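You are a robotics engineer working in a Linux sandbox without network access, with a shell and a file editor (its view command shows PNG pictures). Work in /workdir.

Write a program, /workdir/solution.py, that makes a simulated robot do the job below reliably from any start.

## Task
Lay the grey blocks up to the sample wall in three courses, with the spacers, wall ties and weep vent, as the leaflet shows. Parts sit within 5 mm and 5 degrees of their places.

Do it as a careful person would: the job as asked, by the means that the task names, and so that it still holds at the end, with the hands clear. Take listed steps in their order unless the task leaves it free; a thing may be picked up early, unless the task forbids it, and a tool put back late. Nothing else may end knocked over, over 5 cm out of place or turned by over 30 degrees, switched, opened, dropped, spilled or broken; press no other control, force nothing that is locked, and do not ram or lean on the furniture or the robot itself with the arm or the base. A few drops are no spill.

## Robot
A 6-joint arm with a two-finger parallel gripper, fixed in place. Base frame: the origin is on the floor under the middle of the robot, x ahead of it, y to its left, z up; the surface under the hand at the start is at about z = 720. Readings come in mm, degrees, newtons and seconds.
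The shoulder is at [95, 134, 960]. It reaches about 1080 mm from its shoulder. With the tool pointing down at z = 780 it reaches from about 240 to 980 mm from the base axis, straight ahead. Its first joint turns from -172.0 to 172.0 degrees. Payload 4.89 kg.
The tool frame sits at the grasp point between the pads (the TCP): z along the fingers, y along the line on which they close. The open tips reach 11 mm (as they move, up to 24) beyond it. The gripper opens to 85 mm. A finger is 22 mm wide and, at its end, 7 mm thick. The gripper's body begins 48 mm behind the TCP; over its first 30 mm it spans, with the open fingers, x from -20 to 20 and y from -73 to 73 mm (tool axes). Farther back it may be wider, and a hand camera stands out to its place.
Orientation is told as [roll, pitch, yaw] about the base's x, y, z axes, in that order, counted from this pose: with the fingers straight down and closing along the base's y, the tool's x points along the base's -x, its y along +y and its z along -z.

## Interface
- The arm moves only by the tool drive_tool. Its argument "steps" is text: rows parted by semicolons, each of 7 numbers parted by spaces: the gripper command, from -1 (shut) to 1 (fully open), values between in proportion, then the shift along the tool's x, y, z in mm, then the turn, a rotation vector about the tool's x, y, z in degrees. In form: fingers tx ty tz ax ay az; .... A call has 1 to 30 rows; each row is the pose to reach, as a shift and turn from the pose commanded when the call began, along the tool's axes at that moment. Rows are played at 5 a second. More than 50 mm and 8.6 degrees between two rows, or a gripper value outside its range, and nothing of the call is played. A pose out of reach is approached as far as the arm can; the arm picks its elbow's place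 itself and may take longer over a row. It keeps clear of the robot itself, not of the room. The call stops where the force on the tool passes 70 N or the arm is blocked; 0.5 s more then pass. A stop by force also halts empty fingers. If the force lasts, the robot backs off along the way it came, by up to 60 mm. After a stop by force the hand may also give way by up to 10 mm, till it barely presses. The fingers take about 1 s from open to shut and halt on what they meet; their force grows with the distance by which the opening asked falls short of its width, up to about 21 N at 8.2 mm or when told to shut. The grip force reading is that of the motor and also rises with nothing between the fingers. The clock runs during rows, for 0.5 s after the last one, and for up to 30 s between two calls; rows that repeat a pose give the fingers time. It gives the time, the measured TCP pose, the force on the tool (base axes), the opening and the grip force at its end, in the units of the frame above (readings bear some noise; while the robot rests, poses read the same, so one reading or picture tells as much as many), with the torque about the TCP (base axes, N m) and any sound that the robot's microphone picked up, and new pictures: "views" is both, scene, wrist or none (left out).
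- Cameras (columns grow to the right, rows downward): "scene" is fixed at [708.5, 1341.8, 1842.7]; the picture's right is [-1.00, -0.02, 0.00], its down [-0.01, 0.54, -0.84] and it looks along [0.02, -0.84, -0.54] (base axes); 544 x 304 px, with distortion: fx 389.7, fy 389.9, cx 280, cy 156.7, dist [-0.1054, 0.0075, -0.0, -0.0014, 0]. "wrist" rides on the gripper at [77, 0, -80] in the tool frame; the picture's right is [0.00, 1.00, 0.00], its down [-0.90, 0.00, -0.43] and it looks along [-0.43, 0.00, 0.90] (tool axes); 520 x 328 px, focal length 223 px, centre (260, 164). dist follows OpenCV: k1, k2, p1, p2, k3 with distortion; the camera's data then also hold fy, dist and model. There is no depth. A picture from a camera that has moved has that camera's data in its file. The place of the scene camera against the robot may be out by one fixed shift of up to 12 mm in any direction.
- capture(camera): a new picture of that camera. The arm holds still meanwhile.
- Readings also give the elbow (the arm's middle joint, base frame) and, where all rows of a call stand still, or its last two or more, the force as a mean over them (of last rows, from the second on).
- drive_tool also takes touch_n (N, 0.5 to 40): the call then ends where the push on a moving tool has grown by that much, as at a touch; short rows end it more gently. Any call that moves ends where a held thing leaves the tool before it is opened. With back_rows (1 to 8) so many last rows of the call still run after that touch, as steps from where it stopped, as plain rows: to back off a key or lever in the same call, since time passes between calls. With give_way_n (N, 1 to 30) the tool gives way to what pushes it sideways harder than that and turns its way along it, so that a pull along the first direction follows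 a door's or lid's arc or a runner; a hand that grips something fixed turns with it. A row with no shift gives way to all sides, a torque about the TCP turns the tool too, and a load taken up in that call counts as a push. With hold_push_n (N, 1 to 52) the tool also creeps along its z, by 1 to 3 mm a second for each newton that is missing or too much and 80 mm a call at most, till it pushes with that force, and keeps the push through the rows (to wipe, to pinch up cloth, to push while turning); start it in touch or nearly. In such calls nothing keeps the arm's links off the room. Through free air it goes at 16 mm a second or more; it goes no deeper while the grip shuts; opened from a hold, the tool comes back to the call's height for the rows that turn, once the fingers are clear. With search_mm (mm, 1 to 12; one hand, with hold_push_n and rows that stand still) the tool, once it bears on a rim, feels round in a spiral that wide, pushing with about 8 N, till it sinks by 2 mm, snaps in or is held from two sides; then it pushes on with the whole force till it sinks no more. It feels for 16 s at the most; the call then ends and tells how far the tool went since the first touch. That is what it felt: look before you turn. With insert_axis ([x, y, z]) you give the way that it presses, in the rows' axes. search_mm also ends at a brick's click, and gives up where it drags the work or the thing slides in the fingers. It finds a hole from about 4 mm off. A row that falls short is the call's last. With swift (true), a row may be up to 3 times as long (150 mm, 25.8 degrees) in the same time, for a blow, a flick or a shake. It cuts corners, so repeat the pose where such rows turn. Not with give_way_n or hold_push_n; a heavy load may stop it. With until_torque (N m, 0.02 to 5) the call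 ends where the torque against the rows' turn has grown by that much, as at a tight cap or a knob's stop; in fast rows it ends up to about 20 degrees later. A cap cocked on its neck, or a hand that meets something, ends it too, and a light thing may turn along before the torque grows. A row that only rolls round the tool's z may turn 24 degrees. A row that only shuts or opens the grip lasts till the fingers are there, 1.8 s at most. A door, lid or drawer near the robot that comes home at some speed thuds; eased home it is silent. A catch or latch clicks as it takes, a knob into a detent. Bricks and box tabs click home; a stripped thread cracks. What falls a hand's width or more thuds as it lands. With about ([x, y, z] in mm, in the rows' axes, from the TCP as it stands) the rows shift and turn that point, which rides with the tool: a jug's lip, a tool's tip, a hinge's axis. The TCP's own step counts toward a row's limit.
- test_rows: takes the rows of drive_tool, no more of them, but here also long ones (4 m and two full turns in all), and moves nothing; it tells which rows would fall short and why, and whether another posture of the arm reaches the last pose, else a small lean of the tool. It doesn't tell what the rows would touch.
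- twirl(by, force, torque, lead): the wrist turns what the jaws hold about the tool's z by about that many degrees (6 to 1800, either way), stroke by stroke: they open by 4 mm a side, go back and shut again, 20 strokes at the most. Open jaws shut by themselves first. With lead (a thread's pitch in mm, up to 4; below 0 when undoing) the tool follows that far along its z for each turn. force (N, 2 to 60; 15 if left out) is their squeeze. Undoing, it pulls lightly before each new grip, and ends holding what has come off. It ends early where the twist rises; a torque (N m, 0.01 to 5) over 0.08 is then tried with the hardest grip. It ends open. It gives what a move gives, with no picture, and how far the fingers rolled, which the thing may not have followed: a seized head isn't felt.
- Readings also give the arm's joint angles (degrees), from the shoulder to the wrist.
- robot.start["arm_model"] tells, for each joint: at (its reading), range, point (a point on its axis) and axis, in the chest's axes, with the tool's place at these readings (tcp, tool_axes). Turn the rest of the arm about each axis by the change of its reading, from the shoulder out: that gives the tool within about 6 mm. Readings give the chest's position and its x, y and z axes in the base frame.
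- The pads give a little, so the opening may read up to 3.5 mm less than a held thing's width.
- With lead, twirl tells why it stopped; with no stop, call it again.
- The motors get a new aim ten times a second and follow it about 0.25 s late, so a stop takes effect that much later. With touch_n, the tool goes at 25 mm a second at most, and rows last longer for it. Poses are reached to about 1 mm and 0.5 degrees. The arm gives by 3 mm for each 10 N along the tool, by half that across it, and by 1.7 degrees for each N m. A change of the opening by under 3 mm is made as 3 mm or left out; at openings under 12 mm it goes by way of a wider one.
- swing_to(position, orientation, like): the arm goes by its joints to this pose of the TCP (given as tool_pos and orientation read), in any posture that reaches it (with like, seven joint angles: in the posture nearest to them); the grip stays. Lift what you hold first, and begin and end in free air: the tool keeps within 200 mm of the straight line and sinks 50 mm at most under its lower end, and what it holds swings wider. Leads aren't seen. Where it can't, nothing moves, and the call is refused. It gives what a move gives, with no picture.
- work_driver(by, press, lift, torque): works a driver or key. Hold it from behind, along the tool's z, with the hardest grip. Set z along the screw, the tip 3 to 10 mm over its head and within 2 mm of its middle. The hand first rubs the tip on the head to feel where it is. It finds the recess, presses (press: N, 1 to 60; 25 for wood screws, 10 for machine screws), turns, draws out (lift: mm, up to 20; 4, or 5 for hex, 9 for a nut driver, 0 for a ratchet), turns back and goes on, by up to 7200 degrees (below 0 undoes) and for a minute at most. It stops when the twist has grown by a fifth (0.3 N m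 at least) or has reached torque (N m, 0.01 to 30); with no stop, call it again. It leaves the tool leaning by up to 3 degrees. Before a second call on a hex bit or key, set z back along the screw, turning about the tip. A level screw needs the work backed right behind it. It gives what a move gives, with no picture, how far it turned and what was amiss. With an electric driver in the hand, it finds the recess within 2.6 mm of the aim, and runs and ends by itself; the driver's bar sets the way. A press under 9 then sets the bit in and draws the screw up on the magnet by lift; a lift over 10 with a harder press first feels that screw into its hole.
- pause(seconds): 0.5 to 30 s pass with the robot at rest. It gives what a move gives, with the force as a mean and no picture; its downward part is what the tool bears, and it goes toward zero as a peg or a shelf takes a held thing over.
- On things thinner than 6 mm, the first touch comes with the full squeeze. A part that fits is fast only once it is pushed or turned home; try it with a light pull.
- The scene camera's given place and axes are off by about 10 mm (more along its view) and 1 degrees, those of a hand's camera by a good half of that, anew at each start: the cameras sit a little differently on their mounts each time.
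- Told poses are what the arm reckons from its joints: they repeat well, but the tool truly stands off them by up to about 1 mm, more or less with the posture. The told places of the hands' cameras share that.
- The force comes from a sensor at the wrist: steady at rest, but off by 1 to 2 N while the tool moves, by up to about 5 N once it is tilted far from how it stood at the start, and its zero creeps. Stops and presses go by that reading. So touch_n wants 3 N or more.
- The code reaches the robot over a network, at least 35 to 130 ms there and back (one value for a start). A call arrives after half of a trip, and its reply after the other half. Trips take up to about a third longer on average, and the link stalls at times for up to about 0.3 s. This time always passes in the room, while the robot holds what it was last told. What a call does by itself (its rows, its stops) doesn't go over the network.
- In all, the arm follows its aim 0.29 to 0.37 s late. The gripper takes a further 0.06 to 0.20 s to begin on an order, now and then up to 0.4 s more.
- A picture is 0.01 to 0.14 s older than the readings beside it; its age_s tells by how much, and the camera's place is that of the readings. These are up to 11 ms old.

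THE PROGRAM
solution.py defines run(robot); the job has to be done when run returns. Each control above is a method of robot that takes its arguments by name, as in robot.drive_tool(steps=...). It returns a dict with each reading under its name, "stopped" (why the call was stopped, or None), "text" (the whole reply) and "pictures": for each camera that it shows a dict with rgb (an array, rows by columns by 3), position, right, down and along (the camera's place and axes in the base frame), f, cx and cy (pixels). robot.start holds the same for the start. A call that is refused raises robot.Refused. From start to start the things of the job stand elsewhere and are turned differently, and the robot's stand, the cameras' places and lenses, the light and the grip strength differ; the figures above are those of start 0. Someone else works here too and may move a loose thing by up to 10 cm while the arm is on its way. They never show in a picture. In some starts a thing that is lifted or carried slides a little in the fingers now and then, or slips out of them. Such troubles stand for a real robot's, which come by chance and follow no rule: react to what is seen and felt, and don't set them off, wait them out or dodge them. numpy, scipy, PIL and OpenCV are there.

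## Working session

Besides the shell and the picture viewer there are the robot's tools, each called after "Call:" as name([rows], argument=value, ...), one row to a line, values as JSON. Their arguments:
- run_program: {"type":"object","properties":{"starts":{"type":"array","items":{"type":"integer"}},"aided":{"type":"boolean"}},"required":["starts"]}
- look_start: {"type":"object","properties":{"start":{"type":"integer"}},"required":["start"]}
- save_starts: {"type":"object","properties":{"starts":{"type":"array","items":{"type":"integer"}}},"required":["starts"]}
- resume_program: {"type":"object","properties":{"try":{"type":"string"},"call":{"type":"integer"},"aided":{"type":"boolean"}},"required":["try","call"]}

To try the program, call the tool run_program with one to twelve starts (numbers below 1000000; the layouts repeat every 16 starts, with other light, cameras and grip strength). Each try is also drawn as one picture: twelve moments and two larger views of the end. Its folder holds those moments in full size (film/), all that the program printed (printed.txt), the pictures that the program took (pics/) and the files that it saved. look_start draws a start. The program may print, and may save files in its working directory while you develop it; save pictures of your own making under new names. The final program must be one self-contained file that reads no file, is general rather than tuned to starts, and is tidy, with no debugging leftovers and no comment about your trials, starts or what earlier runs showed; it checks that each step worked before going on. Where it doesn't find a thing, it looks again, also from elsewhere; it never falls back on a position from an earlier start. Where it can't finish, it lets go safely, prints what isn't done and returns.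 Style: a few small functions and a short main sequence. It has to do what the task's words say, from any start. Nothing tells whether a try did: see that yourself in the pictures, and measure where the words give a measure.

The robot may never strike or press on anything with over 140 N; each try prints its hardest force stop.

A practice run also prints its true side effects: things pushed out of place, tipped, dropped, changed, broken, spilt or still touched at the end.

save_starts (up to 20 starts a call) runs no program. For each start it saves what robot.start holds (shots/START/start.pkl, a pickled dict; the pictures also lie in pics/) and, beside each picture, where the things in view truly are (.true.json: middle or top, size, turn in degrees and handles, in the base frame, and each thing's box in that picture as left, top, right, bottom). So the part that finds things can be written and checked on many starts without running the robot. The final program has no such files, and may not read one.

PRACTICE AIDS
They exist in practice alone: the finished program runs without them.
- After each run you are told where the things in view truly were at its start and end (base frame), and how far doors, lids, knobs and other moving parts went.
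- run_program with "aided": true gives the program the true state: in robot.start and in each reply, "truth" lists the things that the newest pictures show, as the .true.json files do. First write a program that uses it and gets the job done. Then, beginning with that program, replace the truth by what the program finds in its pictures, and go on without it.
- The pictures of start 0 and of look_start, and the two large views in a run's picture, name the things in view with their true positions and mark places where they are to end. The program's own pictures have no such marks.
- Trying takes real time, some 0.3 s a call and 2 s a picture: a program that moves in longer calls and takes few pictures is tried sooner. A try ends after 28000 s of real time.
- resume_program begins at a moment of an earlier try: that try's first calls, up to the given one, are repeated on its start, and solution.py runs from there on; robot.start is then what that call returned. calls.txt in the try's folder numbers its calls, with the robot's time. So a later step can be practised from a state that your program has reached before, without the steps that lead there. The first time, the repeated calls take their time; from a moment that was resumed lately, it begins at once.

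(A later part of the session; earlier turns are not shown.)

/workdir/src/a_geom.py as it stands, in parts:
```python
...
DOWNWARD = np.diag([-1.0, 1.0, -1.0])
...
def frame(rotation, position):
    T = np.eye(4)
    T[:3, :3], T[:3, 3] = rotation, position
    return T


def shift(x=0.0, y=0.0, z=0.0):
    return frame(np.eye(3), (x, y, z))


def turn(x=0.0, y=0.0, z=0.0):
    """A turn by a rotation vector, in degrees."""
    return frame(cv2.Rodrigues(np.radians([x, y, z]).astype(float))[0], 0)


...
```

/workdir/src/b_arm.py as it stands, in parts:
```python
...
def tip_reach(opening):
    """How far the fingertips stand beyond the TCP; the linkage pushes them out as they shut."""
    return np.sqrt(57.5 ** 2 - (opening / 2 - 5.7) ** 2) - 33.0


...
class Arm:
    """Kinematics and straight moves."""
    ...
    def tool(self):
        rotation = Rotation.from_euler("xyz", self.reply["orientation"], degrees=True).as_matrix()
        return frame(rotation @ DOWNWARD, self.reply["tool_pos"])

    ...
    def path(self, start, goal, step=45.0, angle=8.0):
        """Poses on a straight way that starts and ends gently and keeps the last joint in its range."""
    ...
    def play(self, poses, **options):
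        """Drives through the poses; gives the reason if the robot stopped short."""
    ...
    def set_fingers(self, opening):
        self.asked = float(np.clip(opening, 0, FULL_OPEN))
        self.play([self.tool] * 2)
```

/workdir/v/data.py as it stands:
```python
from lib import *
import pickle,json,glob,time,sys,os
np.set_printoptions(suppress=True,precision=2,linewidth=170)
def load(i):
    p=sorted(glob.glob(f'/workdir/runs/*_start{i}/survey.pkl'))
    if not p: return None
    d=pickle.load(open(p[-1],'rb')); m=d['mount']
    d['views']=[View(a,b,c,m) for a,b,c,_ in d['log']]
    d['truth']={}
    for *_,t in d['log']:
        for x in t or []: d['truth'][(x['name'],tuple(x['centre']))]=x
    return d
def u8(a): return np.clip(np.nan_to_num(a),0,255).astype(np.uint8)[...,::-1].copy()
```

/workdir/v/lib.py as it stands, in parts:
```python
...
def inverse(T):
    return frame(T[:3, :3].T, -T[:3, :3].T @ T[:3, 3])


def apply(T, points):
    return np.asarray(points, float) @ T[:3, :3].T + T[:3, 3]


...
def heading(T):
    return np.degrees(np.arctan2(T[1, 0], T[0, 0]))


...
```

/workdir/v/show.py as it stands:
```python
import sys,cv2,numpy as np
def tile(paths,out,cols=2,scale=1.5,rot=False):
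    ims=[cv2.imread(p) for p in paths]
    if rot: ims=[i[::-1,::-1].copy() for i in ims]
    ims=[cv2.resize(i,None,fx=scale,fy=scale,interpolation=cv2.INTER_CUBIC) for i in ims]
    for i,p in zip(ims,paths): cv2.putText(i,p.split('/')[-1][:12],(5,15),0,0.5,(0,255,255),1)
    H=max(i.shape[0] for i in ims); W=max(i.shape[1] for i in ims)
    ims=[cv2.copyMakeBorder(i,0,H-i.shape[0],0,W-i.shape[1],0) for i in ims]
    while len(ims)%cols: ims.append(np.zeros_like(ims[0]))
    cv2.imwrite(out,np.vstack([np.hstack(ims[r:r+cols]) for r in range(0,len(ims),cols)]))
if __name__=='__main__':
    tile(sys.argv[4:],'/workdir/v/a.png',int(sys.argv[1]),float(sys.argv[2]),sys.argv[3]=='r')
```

View /workdir/start0/pics/000_scene.png

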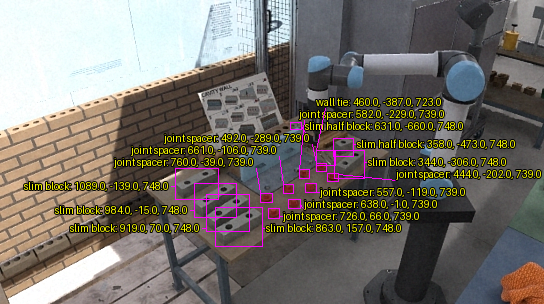

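View /workdir/start0/pics/000_wrist.png

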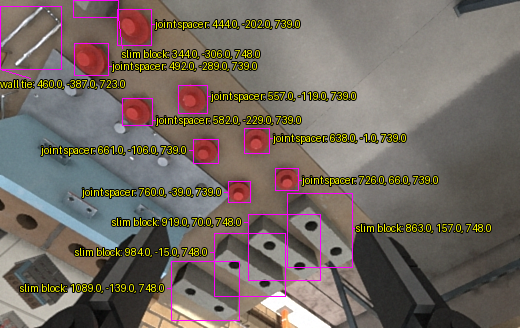

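```bash
cd /workdir; ls runs; ls runs/003_start0/pics | head -60; ls runs/002_start0/pics | head -40; ls runs/006_start0/pics; cat v/reach.py
```

```text
002_start0
003_start0
004_start1
005_start1
005_start2
005_start3
005_start6
006_start0
006_start10
006_start11
006_start12
006_start13
006_start14
006_start15
006_start4
006_start5
006_start7
006_start8
006_start9
000_scene.json
000_scene.png
000_wrist.json
000_wrist.png
005_wrist.json
005_wrist.png
010_wrist.json
010_wrist.png
015_wrist.json
015_wrist.png
020_wrist.json
020_wrist.png
025_wrist.json
025_wrist.png
030_wrist.json
030_wrist.png
035_wrist.json
035_wrist.png
040_wrist.json
040_wrist.png
045_wrist.json
045_wrist.png
050_wrist.json
050_wrist.png
055_wrist.json
055_wrist.png
057_wrist.json
057_wrist.png
059_wrist.json
059_wrist.png
062_wrist.json
062_wrist.png
000_scene.json
000_scene.png
000_wrist.json
000_wrist.png
002_wrist.json
002_wrist.png
004_wrist.json
004_wrist.png
007_wrist.json
007_wrist.png
000_scene.json
000_scene.png
000_wrist.json
000_wrist.png
002_wrist.json
002_wrist.png
005_wrist.json
005_wrist.png
007_wrist.json
007_wrist.png
010_wrist.json
010_wrist.png
012_wrist.json
012_wrist.png
015_wrist.json
015_wrist.png
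019_wrist.json
019_wrist.png
022_wrist.json
022_wrist.png
024_wrist.json
024_wrist.png
027_wrist.json
027_wrist.png
029_wrist.json
029_wrist.png
031_wrist.json
031_wrist.png
034_wrist.json
034_wrist.png
036_wrist.json
036_wrist.png
039_wrist.json
039_wrist.png
042_wrist.json
042_wrist.png
044_wrist.json
044_wrist.png
047_wrist.json
047_wrist.png
from data import *
class R: pass
R.start=pickle.load(open('../shots/0/start.pkl','rb')); arm=Arm(R)
def things(i):
    T={}
    for c in ['scene','wrist']:
        for t in json.load(open(f'../shots/{i}/pics/000_{c}.true.json'))['things']: T[(t['name'],tuple(t['centre']))]=t
    return list(T.values())
def wallof(i): return load(i)['wall'] if i!=12 else shift(544.5,-410.3,720)@turn(z=-135)
FIX=wall_boxes()+[box((-253,253),(232,480),(0,135)),box((-215,215),(0,10),(0,330),shift(0,250,128)@turn(x=-24)),box((-553,553),(-225,422),(-30,0))]
if __name__=='__main__':
  for i in range(16):
    w=wallof(i); fix=moved(w,FIX)
    for t in things(i):
        if t['name']!='slim block': continue
        B=shift(*t['centre'][:2],720)@turn(z=t['yaw']); r=np.hypot(t['centre'][0]-60,t['centre'][1])
        if r<900: continue
        if (B[:3,0]@(B[:3,3]-arm.shoulder))<0: B=B@turn(z=180)
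        res={}
        for roll in (0,10,20,30,45):
          ok=[]
          for x,p,sg in itertools.product((0,-20,-40,-60,-80),range(0,81,10),(1,-1)):
            for flip in (0,180):
                T=B@shift(x,0,42)@turn(x=sg*roll)@turn(y=-p)@turn(z=flip)@frame(DOWNWARD,0)
                L=arm.link_balls(T)
                if L is None: continue
                H=hand_balls(75); P=np.vstack([np.c_[apply(T,H[:,:3]),H[:,3]],L])
                ok.append((x,p,flip,round((distance_to(fix,P[:,:3])-P[:,3]).min())))
          good=[o for o in ok if o[3]>3]
          if good: res[roll]=(min(good,key=lambda o:(abs(o[0]),o[1])),min(good,key=lambda o:(o[1],abs(o[0])))); break
        ang=np.degrees(np.arccos(B[:2,0]@unit((B[:3,3]-arm.shoulder)[:2])))*np.sign(np.cross(B[:3,3]-arm.shoulder,B[:3,0])[2])
        print(i,apply(inverse(w),B[:3,3])[:2].round(),round(r),round(ang),res)
```

```bash
cd /workdir/v; python3 show.py 3 1.0 r ../runs/006_start0/pics/0{02,05,24,27,29,31,34,36,39,42,44,47}_wrist.png; cp a.png b.png; python3 show.py 2 2 r ../runs/003_start0/pics/0{57,59}_wrist.png
```

```text
(no output)
```

View /workdir/v/b.png

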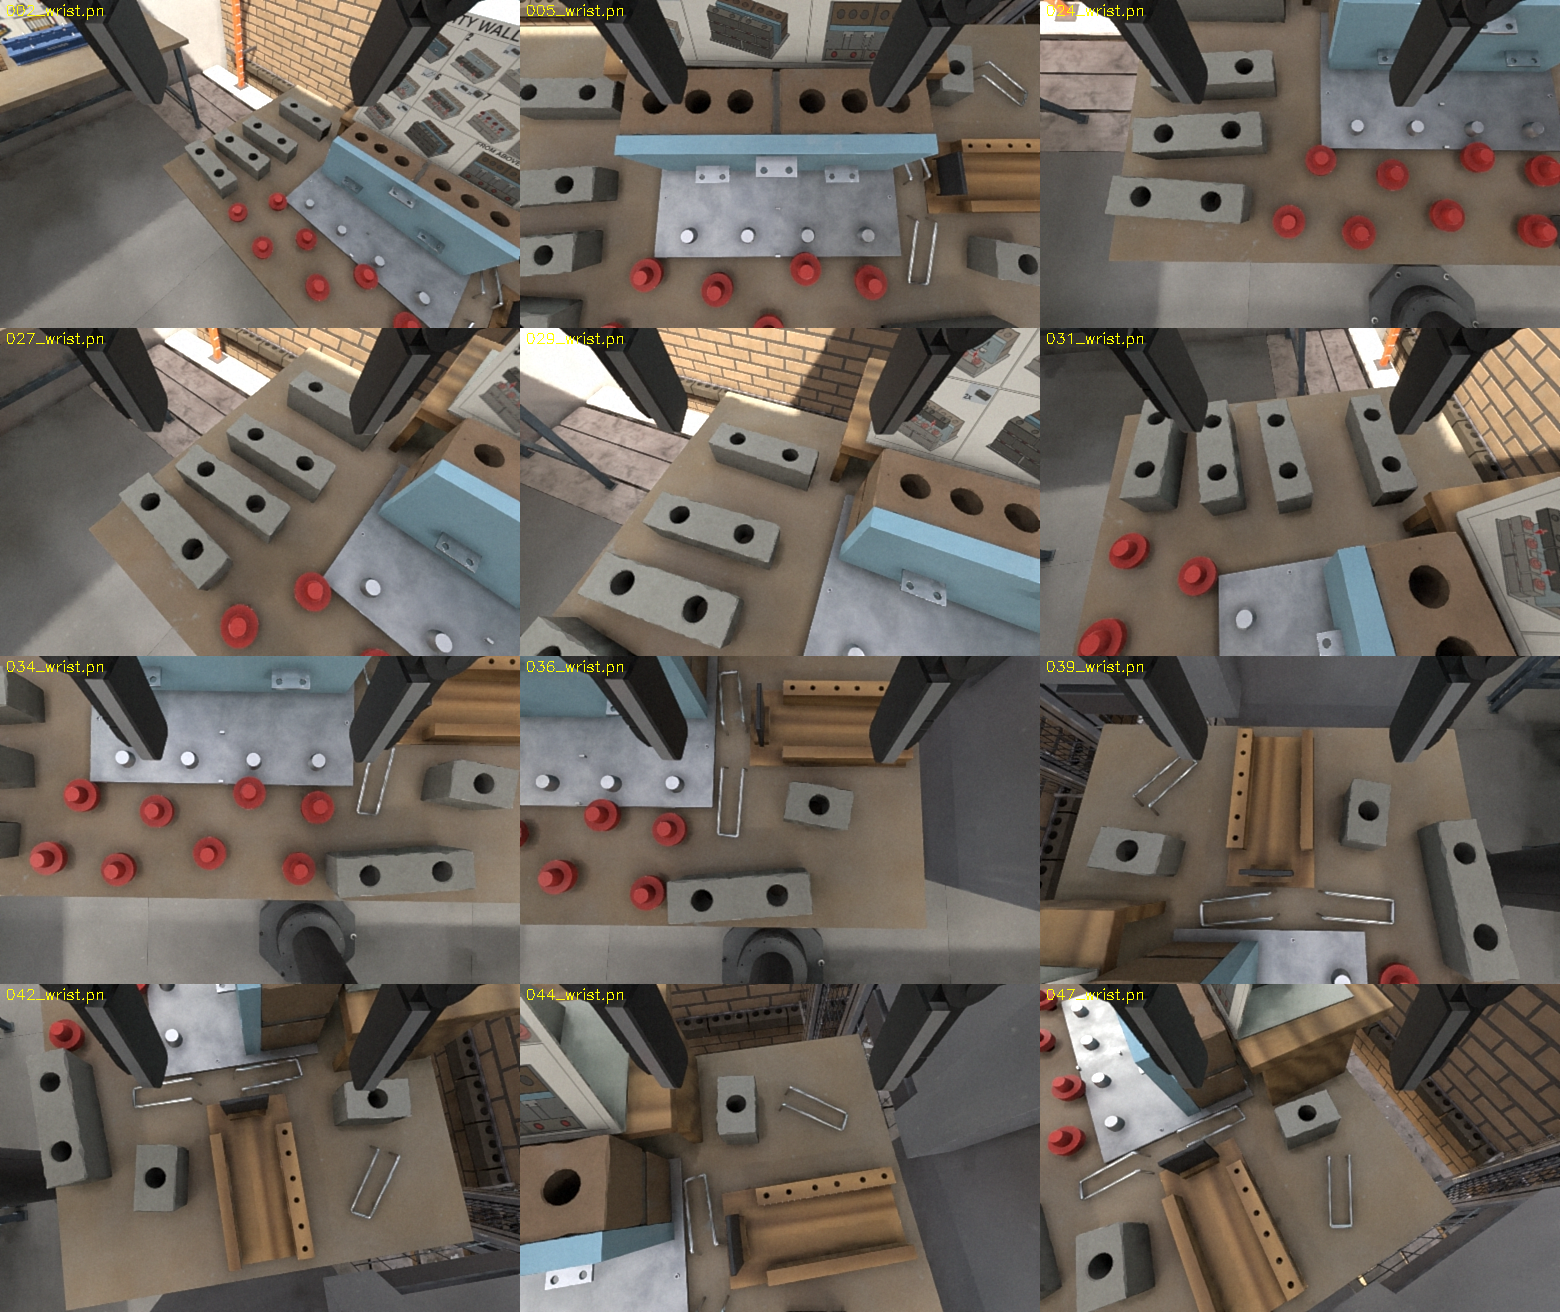

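View /workdir/v/a.png

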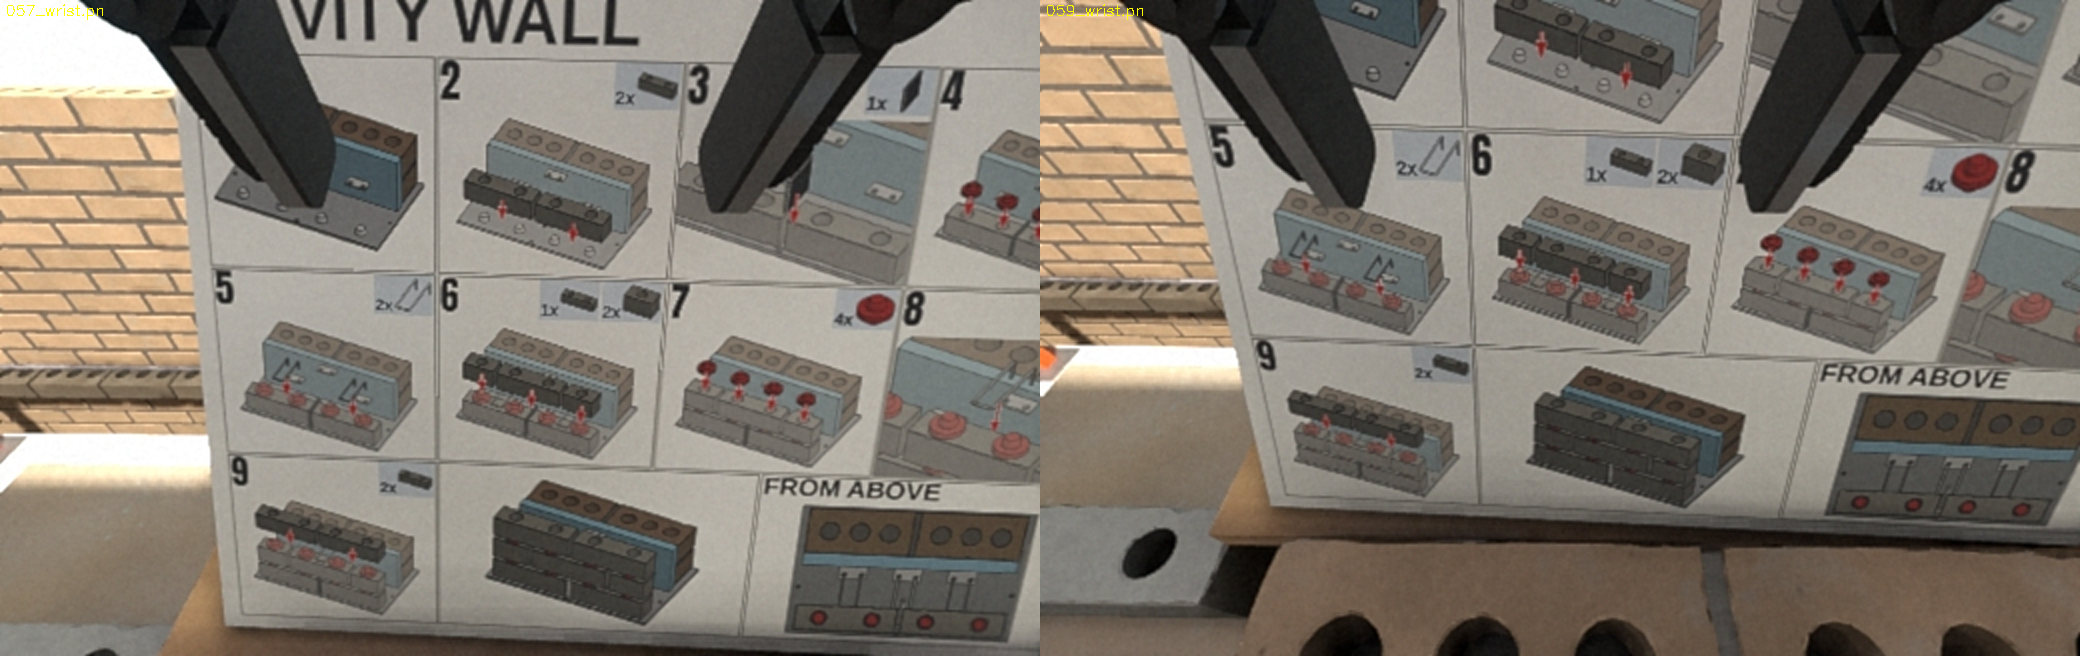

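```bash
cd /workdir/v; python3 -c "
from data import *
d=load(0); print(repr(d['wall'].round(4)), d['mount'], heading(d['wall']))
for k,t in d['truth'].items(): print(t['name'],t['centre'],t['yaw'], apply(inverse(d['wall']),t['centre']).round(), round(t['yaw']-heading(d['wall'])))
print(list(d['truth'].values())[0])
print({k:(v if k!='arm_model' else 0) for k,v in d['start'].items()})
"; cat ../runs/006_start0/calls.txt | head -20
```

```text
array([[  -0.71,    0.71,    0.  ,  650.12],
       [  -0.71,   -0.71,    0.  , -232.31],
       [   0.  ,    0.  ,    1.  ,  719.61],
       [   0.  ,    0.  ,    0.  ,    1.  ]]) [-1.36 -3.27 13.56  0.    0.07 -0.82] -134.9226383560186
slim block [863.0, 157.0, 748.0] -138.0 [-426. -124.   28.] -3
slim block [344.0, -306.0, 748.0] -131.0 [ 268. -165.   28.] 4
joint spacer [760.0, -39.0, 739.0] -144.0 [-214.  -59.   19.] -9
joint spacer [726.0, 66.0, 739.0] -127.0 [-265. -157.   19.] 8
joint spacer [638.0, -1.0, 739.0] -152.0 [-155. -172.   19.] -17
joint spacer [661.0, -106.0, 739.0] -27.0 [-97. -81.  19.] 108
slim half block [358.0, -473.0, 748.0] -145.0 [377. -37.  28.] -10
slim block [919.0, 70.0, 748.0] -131.0 [-404.  -23.   28.] 4
slim half block [631.0, -660.0, 748.0] -52.0 [316. 288.  28.] 83
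joint spacer [557.0, -119.0, 739.0] 19.0 [ -14. -146.   19.] 154
joint spacer [492.0, -289.0, 739.0] -48.0 [152. -72.  19.] 87
joint spacer [444.0, -202.0, 739.0] -43.0 [ 124. -167.   19.] 92
joint spacer [582.0, -229.0, 739.0] -107.0 [ 46. -51.  19.] 28
slim block [984.0, -15.0, 748.0] -131.0 [-390.   83.   28.] 4
slim block [1089.0, -139.0, 748.0] -135.0 [-376.  245.   28.] 0
wall tie [460.0, -387.0, 723.0] -141.0 [244. -25.   3.] -6
wall tie [539.0, -739.0, 723.0] -74.0 [437. 279.   3.] 61
{'name': 'slim block', 'centre': [863.0, 157.0, 748.0], 'size': [194.0, 56.0, 57.0], 'yaw': -138.0, 'tilt': 0, 'foot_top_z': [720.0, 777.0]}
{'stopped': None, 'text': 'time_s: 0.0\ntool_pos: [560.2, 8.9, 1099.4]\norientation: [0.1, 0.0, -0.1]\nft_force: [0.0, 0.0, 0.0]\ntorque: [0.0, 0.0, 0.0]\nopening: 85.1\ngrip_force: 0.0\njoint angles: [-14.6, -1.0, 0.0, 97.4, 96.3, 89.9, -14.5]\nelbow: [55.0, 9.0, 1385.0]\nchest position: [-0.0, 0.2, 960.0]\nchest axes: [[1.0, 0.0, 0.0], [0.0, 1.0, 0.0], [0.0, 0.0, 1.0]]', 'time_s': 0.0, 'tool_pos': [560.2, 8.9, 1099.4], 'orientation': [0.1, 0.0, -0.1], 'ft_force': [0.0, 0.0, 0.0], 'torque': [0.0, 0.0, 0.0], 'opening': 85.1, 'grip_force': 0.0, 'joint angles': [-14.6, -1.0, 0.0, 97.4, 96.3, 89.9, -14.5], 'elbow': [55.0, 9.0, 1385.0], 'chest position': [-0.0, 0.2, 960.0], 'chest axes': [[1.0, 0.0, 0.0], [0.0, 1.0, 0.0], [0.0, 0.0, 1.0]], 'truth': [{'name': 'slim block', 'centre': [863.0, 157.0, 748.0], 'size': [194.0, 56.0, 57.0], 'yaw': -138.0, 'tilt': 0, 'foot_top_z': [720.0, 777.0]}, {'name': 'slim block', 'centre': [344.0, -306.0, 748.0], 'size': [194.0, 56.0, 57.0], 'yaw': -131.0, 'tilt': 0, 'foot_top_z': [720.0, 777.0]}, {'name': 'joint spacer', 'centre': [760.0, -39.0, 739.0], 'size': [50.0, 50.0, 38.0], 'yaw': -144.0, 'tilt': 0, 'foot_top_z':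 [720.0, 758.0]}, {'name': 'joint spacer', 'centre': [726.0, 66.0, 739.0], 'size': [50.0, 50.0, 38.0], 'yaw': -127.0, 'tilt': 0, 'foot_top_z': [720.0, 758.0]}, {'name': 'joint spacer', 'centre': [638.0, -1.0, 739.0], 'size': [50.0, 50.0, 38.0], 'yaw': -152.0, 'tilt': 0, 'foot_top_z': [720.0, 758.0]}, {'name': 'joint spacer', 'centre': [661.0, -106.0, 739.0], 'size': [50.0, 50.0, 38.0], 'yaw': -27.0, 'tilt': 0, 'foot_top_z': [720.0, 758.0]}, {'name': 'slim half block', 'centre': [358.0, -473.0, 748.0], 'size': [92.0, 56.0, 57.0], 'yaw': -145.0, 'tilt': 0, 'foot_top_z': [720.0, 777.0]}, {'name': 'slim block', 'centre': [919.0, 70.0, 748.0], 'size': [194.0, 56.0, 57.0], 'yaw': -131.0, 'tilt': 0, 'foot_top_z': [720.0, 777.0]}, {'name': 'slim half block', 'centre': [631.0, -660.0, 748.0], 'size': [92.0, 56.0, 57.0], 'yaw': -52.0, 'tilt': 0, 'foot_top_z': [720.0, 777.0]}, {'name': 'joint spacer', 'centre': [557.0, -119.0, 739.0], 'size': [50.0, 50.0, 38.0], 'yaw': 19.0, 'tilt': 0, 'foot_top_z': [720.0, 758.0]}, {'name': 'joint spacer', 'centre': [492.0, -289.0, 739.0], 'size': [50.0, 50.0, 38.0], 'yaw': -48.0, 'tilt': 0, 'foot_top_z': [720.0, 758.0]}, {'name': 'joint spacer', 'centre': [444.0, -202.0, 739.0], 'size': [50.0, 50.0, 38.0], 'yaw': -43.0, 'tilt': 0, 'foot_top_z': [720.0, 758.0]}, {'name': 'joint spacer', 'centre': [582.0, -229.0, 739.0], 'size': [50.0, 50.0, 38.0], 'yaw': -107.0, 'tilt': 0, 'foot_top_z': [720.0, 758.0]}, {'name': 'slim block', 'centre': [984.0, -15.0, 748.0], 'size': [194.0, 56.0, 57.0], 'yaw': -131.0, 'tilt': 0, 'foot_top_z': [720.0, 777.0]}, {'name': 'slim block', 'centre': [1089.0, -139.0, 748.0], 'size': [194.0, 56.0, 57.0], 'yaw': -135.0, 'tilt': 0, 'foot_top_z': [720.0, 777.0]}, {'name': 'wall tie', 'centre': [460.0, -387.0, 723.0], 'size': [37.0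, 112.0, 33.0], 'yaw': -141.0, 'tilt': 15, 'foot_top_z': [693.0, 752.0]}], 'arm_model': 0}
1 1.7 s drive_tool
2 1.7 s capture
3 5.6 s drive_tool
4 5.7 s capture
5 8.6 s drive_tool
6 8.6 s capture
7 13.3 s drive_tool
8 13.3 s capture
9 16.2 s drive_tool
10 16.3 s capture
11 21.0 s drive_tool
12 21.0 s capture
13 27.7 s drive_tool
14 29.8 s drive_tool
15 29.9 s capture
16 34.4 s drive_tool
17 34.4 s capture
18 37.6 s drive_tool
19 37.7 s capture
20 40.0 s drive_tool
```

```bash
cd /workdir/src; cat > dev_phys.py <<'EOF'


def run(robot):
    np.set_printoptions(suppress=True,precision=1,linewidth=170)
    arm=Arm(robot)
    wall=shift(650.1,-232.3,720)@turn(z=-135)
    D=frame(DOWNWARD,0)
    def go(T,**o):
        p=arm.path(arm.tool,T); s=arm.play(p+p[-1:],**o)
        if s: print('  stopped',s)
        return s
    def where(name,near):
        r=robot.capture(camera='wrist')
        c=[t for t in r['truth'] if t['name']==name]
        t=min(c,key=lambda t:np.linalg.norm(np.array(t['centre'])-near))
        print('   truth',t['centre'],t['yaw'],t['tilt']); return t
    def show(s): r=arm.reply; print(s,apply(inverse(wall),arm.tool[:3,3]),'F',r['ft_force'],'T',r['torque'],'open',r['opening'],r['grip_force'],'t',r['time_s'])
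    T=wall@shift(-20,45,200)@turn(z=90)@D
    go(T)
    T=wall@shift(-101,48,60)@turn(z=90)@D
    go(T@shift(z=-130)); go(T)
    for op in (85,56,36,8):
        arm.set_fingers(op); show('fingers')
        s=go(T@shift(z=52),touch_n=3); show(f'touch {op} {tip_reach(op):.1f}')
        if op==85: print(arm.reply['text'])
        go(T)
    arm.set_fingers(85); go(T@shift(z=-130))
    c=np.array([863,157,748.])
    for off in (0,30,50,70):
        t=where('slim block',c) if off else dict(centre=c,yaw=-138)
        B=shift(*t['centre'][:2],720)@turn(z=t['yaw']+180)
        G=B@shift(-off,0,42)@D
        go(G@shift(z=-120 if off==0 else -60)); go(G); go(G); show('at')
        arm.set_fingers(0); show('shut')
        go(G@shift(z=-50)); show(f'lifted {off}')
        arm.reply=robot.pause(seconds=1); show('pause'); where('slim block',c)
        if off==0: print(arm.reply['text'])
        go(G@shift(z=-80)); go(G@shift(z=-50)); where('slim block',c)
        go(G@shift(z=5),touch_n=6); show('down')
        arm.set_fingers(85); show('open')
        go(G@shift(z=-70))
EOF
cat a_geom.py b_arm.py c_view.py dev_phys.py > ../solution.py
```

```text
(no output)
```

Call:
run_program(starts=[0], aided=true)

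```text
start 0: the program ran to its end; ended at 98 s after 72 calls; force stops 0; side effects: sw spacer01 on the floor; picture: runs/007_start0/film.png
truly, at the start (base frame, mm): slim block middle [863.0, 157.0, 748.0], turned -138.0 degrees; slim block middle [344.0, -306.0, 748.0], turned -131.0 degrees; joint spacer middle [760.0, -39.0, 739.0], turned -144.0 degrees; joint spacer middle [726.0, 66.0, 739.0], turned -127.0 degrees; joint spacer middle [638.0, -1.0, 739.0], turned -152.0 degrees; joint spacer middle [661.0, -106.0, 739.0], turned -27.0 degrees; slim half block middle [358.0, -473.0, 748.0], turned -145.0 degrees; slim block middle [919.0, 70.0, 748.0], turned -131.0 degrees; slim half block middle [631.0, -660.0, 748.0], turned -52.0 degrees; joint spacer middle [557.0, -119.0, 739.0], turned 19.0 degrees; joint spacer middle [492.0, -289.0, 739.0], turned -48.0 degrees; joint spacer middle [444.0, -202.0, 739.0], turned -43.0 degrees; joint spacer middle [582.0, -229.0, 739.0], turned -107.0 degrees; slim block middle [984.0, -15.0, 748.0], turned -131.0 degrees; slim block middle [1089.0, -139.0, 748.0], turned -135.0 degrees; wall tie middle [460.0, -387.0, 723.0], turned -141.0 degrees
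truly, at the end (base frame, mm): slim block middle [822.0, 120.0, 748.0], turned -141.0 degrees; slim block middle [344.0, -306.0, 748.0], turned -131.0 degrees; joint spacer middle [760.0, -39.0, 739.0], turned -144.0 degrees; joint spacer middle [276.0, 510.0, 21.0], turned 118.0 degrees; joint spacer middle [608.0, -39.0, 741.0], turned -143.0 degrees; joint spacer middle [661.0, -106.0, 739.0], turned -27.0 degrees; slim half block middle [358.0, -473.0, 748.0], turned -145.0 degrees; slim block middle [919.0, 70.0, 748.0], turned -131.0 degrees; joint spacer middle [557.0, -119.0, 739.0], turned 19.0 degrees; joint spacer middle [492.0, -289.0, 739.0], turned -48.0 degrees; joint spacer middle [444.0, -202.0, 739.0], turned -43.0 degrees; joint spacer middle [582.0, -229.0, 739.0], turned -107.0 degrees; slim block middle [984.0, -15.0, 748.0], turned -131.0 degrees; slim block middle [1089.0, -139.0, 748.0], turned -135.0 degrees; wall tie middle [460.0, -387.0, 723.0], turned -141.0 degrees; weep vent middle [516.0, -509.0, 756.0], turned -135.0 degrees
.04, -0.04, 0.01] open 85.1 0.0 t 52.9
shut [-396.7 -126.4   42.5] F [-1.2, -0.4, 1.6] T [0.05, 0.24, 0.05] open 55.9 20.7 t 55.2
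lifted 30 [-396.2 -124.9   91.2] F [0.4, -0.4, -9.6] T [-0.06, 0.16, -0.03] open 55.9 20.9 t 56.6
pause [-396.1 -125.    91.2] F [0.4, -0.5, -9.6] T [-0.02, 0.15, -0.02] open 55.9 21.1 t 58.2
   truth [863.0, 155.0, 785.0] -138.0 23
   truth [862.0, 154.0, 787.0] -138.0 25
  stopped stopped in row 1: the force on the tool changed by as much as was asked; the commanded pose now lies on the row's line, as far along as the tool got
down [-396.5 -126.    89.6] F [0.3, 0.2, -10.5] T [-0.11, 0.17, 0.01] open 55.9 20.6 t 62.5
open [-396.9 -125.8   89.4] F [0.6, -0.2, -0.3] T [0.03, 0.07, 0.01] open 85.1 0.0 t 64.9
   truth [851.0, 144.0, 748.0] -138.0 0
at [-358.2 -126.4   41.6] F [0.7, -0.6, 0.9] T [0.08, 0.11, 0.01] open 85.1 0.0 t 69.7
shut [-358.2 -126.7   41.6] F [-2.4, 1.3, 1.5] T [-0.03, 0.19, 0.04] open 55.9 20.8 t 72.0
lifted 50 [-358.1 -126.1   91.9] F [0.1, -0.1, -9.0] T [-0.04, 0.13, 0.06] open 55.9 21.1 t 73.5
pause [-358.1 -126.1   92.1] F [0.0, 0.1, -8.9] T [-0.04, 0.12, 0.07] open 55.9 20.0 t 75.1
   truth [850.0, 142.0, 781.0] -138.0 21
   truth [850.0, 141.0, 783.0] -138.0 22
  stopped stopped in row 2: the force on the tool changed by as much as was asked; the commanded pose now lies on the row's line, as far along as the tool got
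down [-358.4 -127.1   82.4] F [0.6, 0.0, -8.7] T [-0.04, 0.16, 0.0] open 55.9 20.8 t 78.9
open [-357.8 -126.6   82.6] F [0.1, -0.8, -0.1] T [0.12, 0.02, 0.01] open 85.1 0.0 t 80.4
   truth [843.0, 137.0, 748.0] -138.0 0
at [-327.5 -128.4   42.3] F [0.4, -0.8, 0.6] T [0.12, 0.06, 0.02] open 85.1 0.1 t 85.3
shut [-327.5 -128.8   42.4] F [-1.8, 1.4, 0.6] T [0.0, -0.08, 0.09] open 55.9 21.0 t 87.6
lifted 70 [-328.  -127.6   91.6] F [0.4, -0.2, -7.8] T [-0.09, 0.09, 0.02] open 55.9 20.6 t 89.1
pause [-328.  -127.6   91.6] F [-0.2, -0.5, -7.2] T [-0.07, 0.02, 0.03] open 55.9 19.8 t 90.6
   truth [843.0, 135.0, 776.0] -138.0 17
  stopped stopped in row 2: the held thing left the tool; the commanded pose is now the measured one
   truth [822.0, 120.0, 748.0] -141.0 0
  stopped stopped in row 2: the force on the tool changed by as much as was asked; the commanded pose now lies on the row's line, as far along as the tool got
down [-327.6 -128.6   80.4] F [0.7, -0.7, 1.3] T [0.08, 0.04, 0.02] open 0.0 11.4 t 94.5
open [-327.5 -128.6   80.1] F [0.0, -0.5, 0.2] T [0.08, 0.02, 0.02] open 85.1 0.2 t 96.6
```

```bash
cd /workdir; cat runs/007_start0/printed.txt | cut -c1-220 | head -70
```

```text
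fingers [-100.9   47.4   59.9] F [0.1, -0.8, 0.2] T [0.11, 0.02, 0.02] open 85.1 0.1 t 6.9
  stopped stopped in row 3: the force on the tool changed by as much as was asked; the commanded pose now lies on the row's line, as far along as the tool got
touch 85 11.2 [-100.9   47.9   18.6] F [-0.9, -0.7, 1.2] T [0.08, -0.08, 0.02] open 85.1 0.2 t 9.6
time_s: 9.6
tool_pos: [755.3, -194.8, 738.6]
orientation: [0.0, 0.1, -45.2]
ft_force: [-0.9, -0.7, 1.2]
torque: [0.08, -0.08, 0.02]
opening: 85.1
grip_force: 0.2
joint angles: [-26.4, 48.4, 0.0, 83.4, 131.7, 89.9, 18.9]
elbow: [348.1, -135.2, 1242.1]
joints allow a turn about the tool's z of: [150.0, -190.0]
chest position: [-0.0, 0.2, 960.0]
chest axes: [[1.0, 0.0, 0.0], [0.0, 1.0, 0.0], [0.0, 0.0, 1.0]]
stopped in row 3: the force on the tool changed by as much as was asked; the commanded pose now lies on the row's line, as far along as the tool got
fingers [-101.1   48.4   59.6] F [0.2, -0.8, -0.5] T [0.13, 0.02, 0.0] open 56.2 0.0 t 12.3
  stopped stopped in row 3: the force on the tool changed by as much as was asked; the commanded pose now lies on the row's line, as far along as the tool got
touch 56 20.0 [-101.    48.6   27.3] F [-0.1, -0.3, 0.9] T [0.08, 0.02, 0.02] open 56.2 0.1 t 14.8
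fingers [-101.    47.    60.4] F [0.6, -0.3, -0.6] T [0.03, 0.08, -0.01] open 36.5 0.1 t 17.3
  stopped stopped in row 2: the force on the tool changed by as much as was asked; the commanded pose now lies on the row's line, as far along as the tool got
touch 36 23.2 [-101.3   48.6   30.6] F [0.1, -0.3, 0.5] T [0.01, -0.01, 0.02] open 36.5 0.1 t 19.5
fingers [-100.5   47.3   59.4] F [0.7, -0.2, -0.3] T [0.03, 0.11, 0.0] open 8.7 0.1 t 22.3
  stopped stopped in row 2: the force on the tool changed by as much as was asked; the commanded pose now lies on the row's line, as far along as the tool got
touch 8 24.5 [-101.3   47.8   31.8] F [0.1, -1.0, 0.5] T [0.09, 0.0, 0.02] open 8.7 0.1 t 24.4
at [-426.  -125.2   42.2] F [0.3, -0.8, 0.2] T [0.12, 0.04, 0.01] open 85.1 0.1 t 35.3
shut [-426.  -125.4   42.3] F [-2.3, -0.5, 2.0] T [0.0, -0.1, -0.07] open 55.9 20.4 t 37.6
lifted 0 [-425.7 -124.5   91.3] F [0.4, -0.1, -10.7] T [0.02, 0.05, -0.01] open 55.9 20.9 t 39.1
pause [-425.9 -124.4   91.4] F [0.2, 0.1, -10.8] T [-0.01, 0.04, 0.0] open 55.9 20.6 t 40.6
   truth [863.0, 157.0, 798.0] -138.0 1
time_s: 40.6
tool_pos: [863.3, 156.8, 811.4]
orientation: [0.0, -0.3, 41.9]
ft_force: [0.2, 0.1, -10.8]
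mean force: [0.2, -0.06, -10.71]
torque: [-0.01, 0.04, 0.0]
opening: 55.9
grip_force: 20.6
joint angles: [1.6, 54.4, 0.0, 58.7, 113.4, 89.8, -40.3]
elbow: [405.0, 15.9, 1206.8]
chest position: [0.3, 0.2, 960.0]
chest axes: [[1.0, 0.0, -0.0003], [0.0, 1.0, -0.0001], [0.0003, 0.0001, 1.0]]
   truth [863.0, 157.0, 799.0] -138.0 0
  stopped stopped in row 4: the force on the tool changed by as much as was asked; the commanded pose now lies on the row's line, as far along as the tool got
down [-426.3 -124.7   42.3] F [-0.8, 0.1, -6.4] T [-0.06, -0.09, -0.07] open 55.9 20.6 t 46.0
open [-426.3 -124.7   42.3] F [0.0, -0.8, 0.3] T [0.12, 0.0, 0.01] open 85.1 0.1 t 47.7
   truth [864.0, 157.0, 748.0] -138.0 0
at [-396.7 -126.1   42.4] F [-0.3, -0.3, 0.2] T [0.04, -0.04, 0.01] open 85.1 0.0 t 52.9
shut [-396.7 -126.4   42.5] F [-1.2, -0.4, 1.6] T [0.05, 0.24, 0.05] open 55.9 20.7 t 55.2
lifted 30 [-396.2 -124.9   91.2] F [0.4, -0.4, -9.6] T [-0.06, 0.16, -0.03] open 55.9 20.9 t 56.6
pause [-396.1 -125.    91.2] F [0.4, -0.5, -9.6] T [-0.02, 0.15, -0.02] open 55.9 21.1 t 58.2
   truth [863.0, 155.0, 785.0] -138.0 23
   truth [862.0, 154.0, 787.0] -138.0 25
  stopped stopped in row 1: the force on the tool changed by as much as was asked; the commanded pose now lies on the row's line, as far along as the tool got
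down [-396.5 -126.    89.6] F [0.3, 0.2, -10.5] T [-0.11, 0.17, 0.01] open 55.9 20.6 t 62.5
open [-396.9 -125.8   89.4] F [0.6, -0.2, -0.3] T [0.03, 0.07, 0.01] open 85.1 0.0 t 64.9
   truth [851.0, 144.0, 748.0] -138.0 0
at [-358.2 -126.4   41.6] F [0.7, -0.6, 0.9] T [0.08, 0.11, 0.01] open 85.1 0.0 t 69.7
shut [-358.2 -126.7   41.6] F [-2.4, 1.3, 1.5] T [-0.03, 0.19, 0.04] open 55.9 20.8 t 72.0
lifted 50 [-358.1 -126.1   91.9] F [0.1, -0.1, -9.0] T [-0.04, 0.13, 0.06] open 55.9 21.1 t 73.5
pause [-358.1 -126.1   92.1] F [0.0, 0.1, -8.9] T [-0.04, 0.12, 0.07] open 55.9 20.0 t 75.1
   truth [850.0, 142.0, 781.0] -138.0 21
   truth [850.0, 141.0, 783.0] -138.0 22
  stopped stopped in row 2: the force on the tool changed by as much as was asked; the commanded pose now lies on the row's line, as far along as the tool got
down [-358.4 -127.1   82.4] F [0.6, 0.0, -8.7] T [-0.04, 0.16, 0.0] open 55.9 20.8 t 78.9
open [-357.8 -126.6   82.6] F [0.1, -0.8, -0.1] T [0.12, 0.02, 0.01] open 85.1 0.0 t 80.4
   truth [843.0, 137.0, 748.0] -138.0 0
at [-327.5 -128.4   42.3] F [0.4, -0.8, 0.6] T [0.12, 0.06, 0.02] open 85.1 0.1 t 85.3
shut [-327.5 -128.8   42.4] F [-1.8, 1.4, 0.6] T [0.0, -0.08, 0.09] open 55.9 21.0 t 87.6
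lifted 70 [-328.  -127.6   91.6] F [0.4, -0.2, -7.8] T [-0.09, 0.09, 0.02] open 55.9 20.6 t 89.1
```

```bash
cd /workdir/v; ls ../runs/007_start0/pics; python3 show.py 3 1.0 r $(ls ../runs/007_start0/pics/*wrist.png | tail -n +2)
```

```text
000_scene.json
000_scene.png
000_wrist.json
000_wrist.png
030_wrist.json
030_wrist.png
034_wrist.json
034_wrist.png
039_wrist.json
039_wrist.png
047_wrist.json
047_wrist.png
051_wrist.json
051_wrist.png
056_wrist.json
056_wrist.png
064_wrist.json
064_wrist.png
068_wrist.json
068_wrist.png
072_wrist.json
072_wrist.png
081_wrist.json
081_wrist.png
084_wrist.json
084_wrist.png
```

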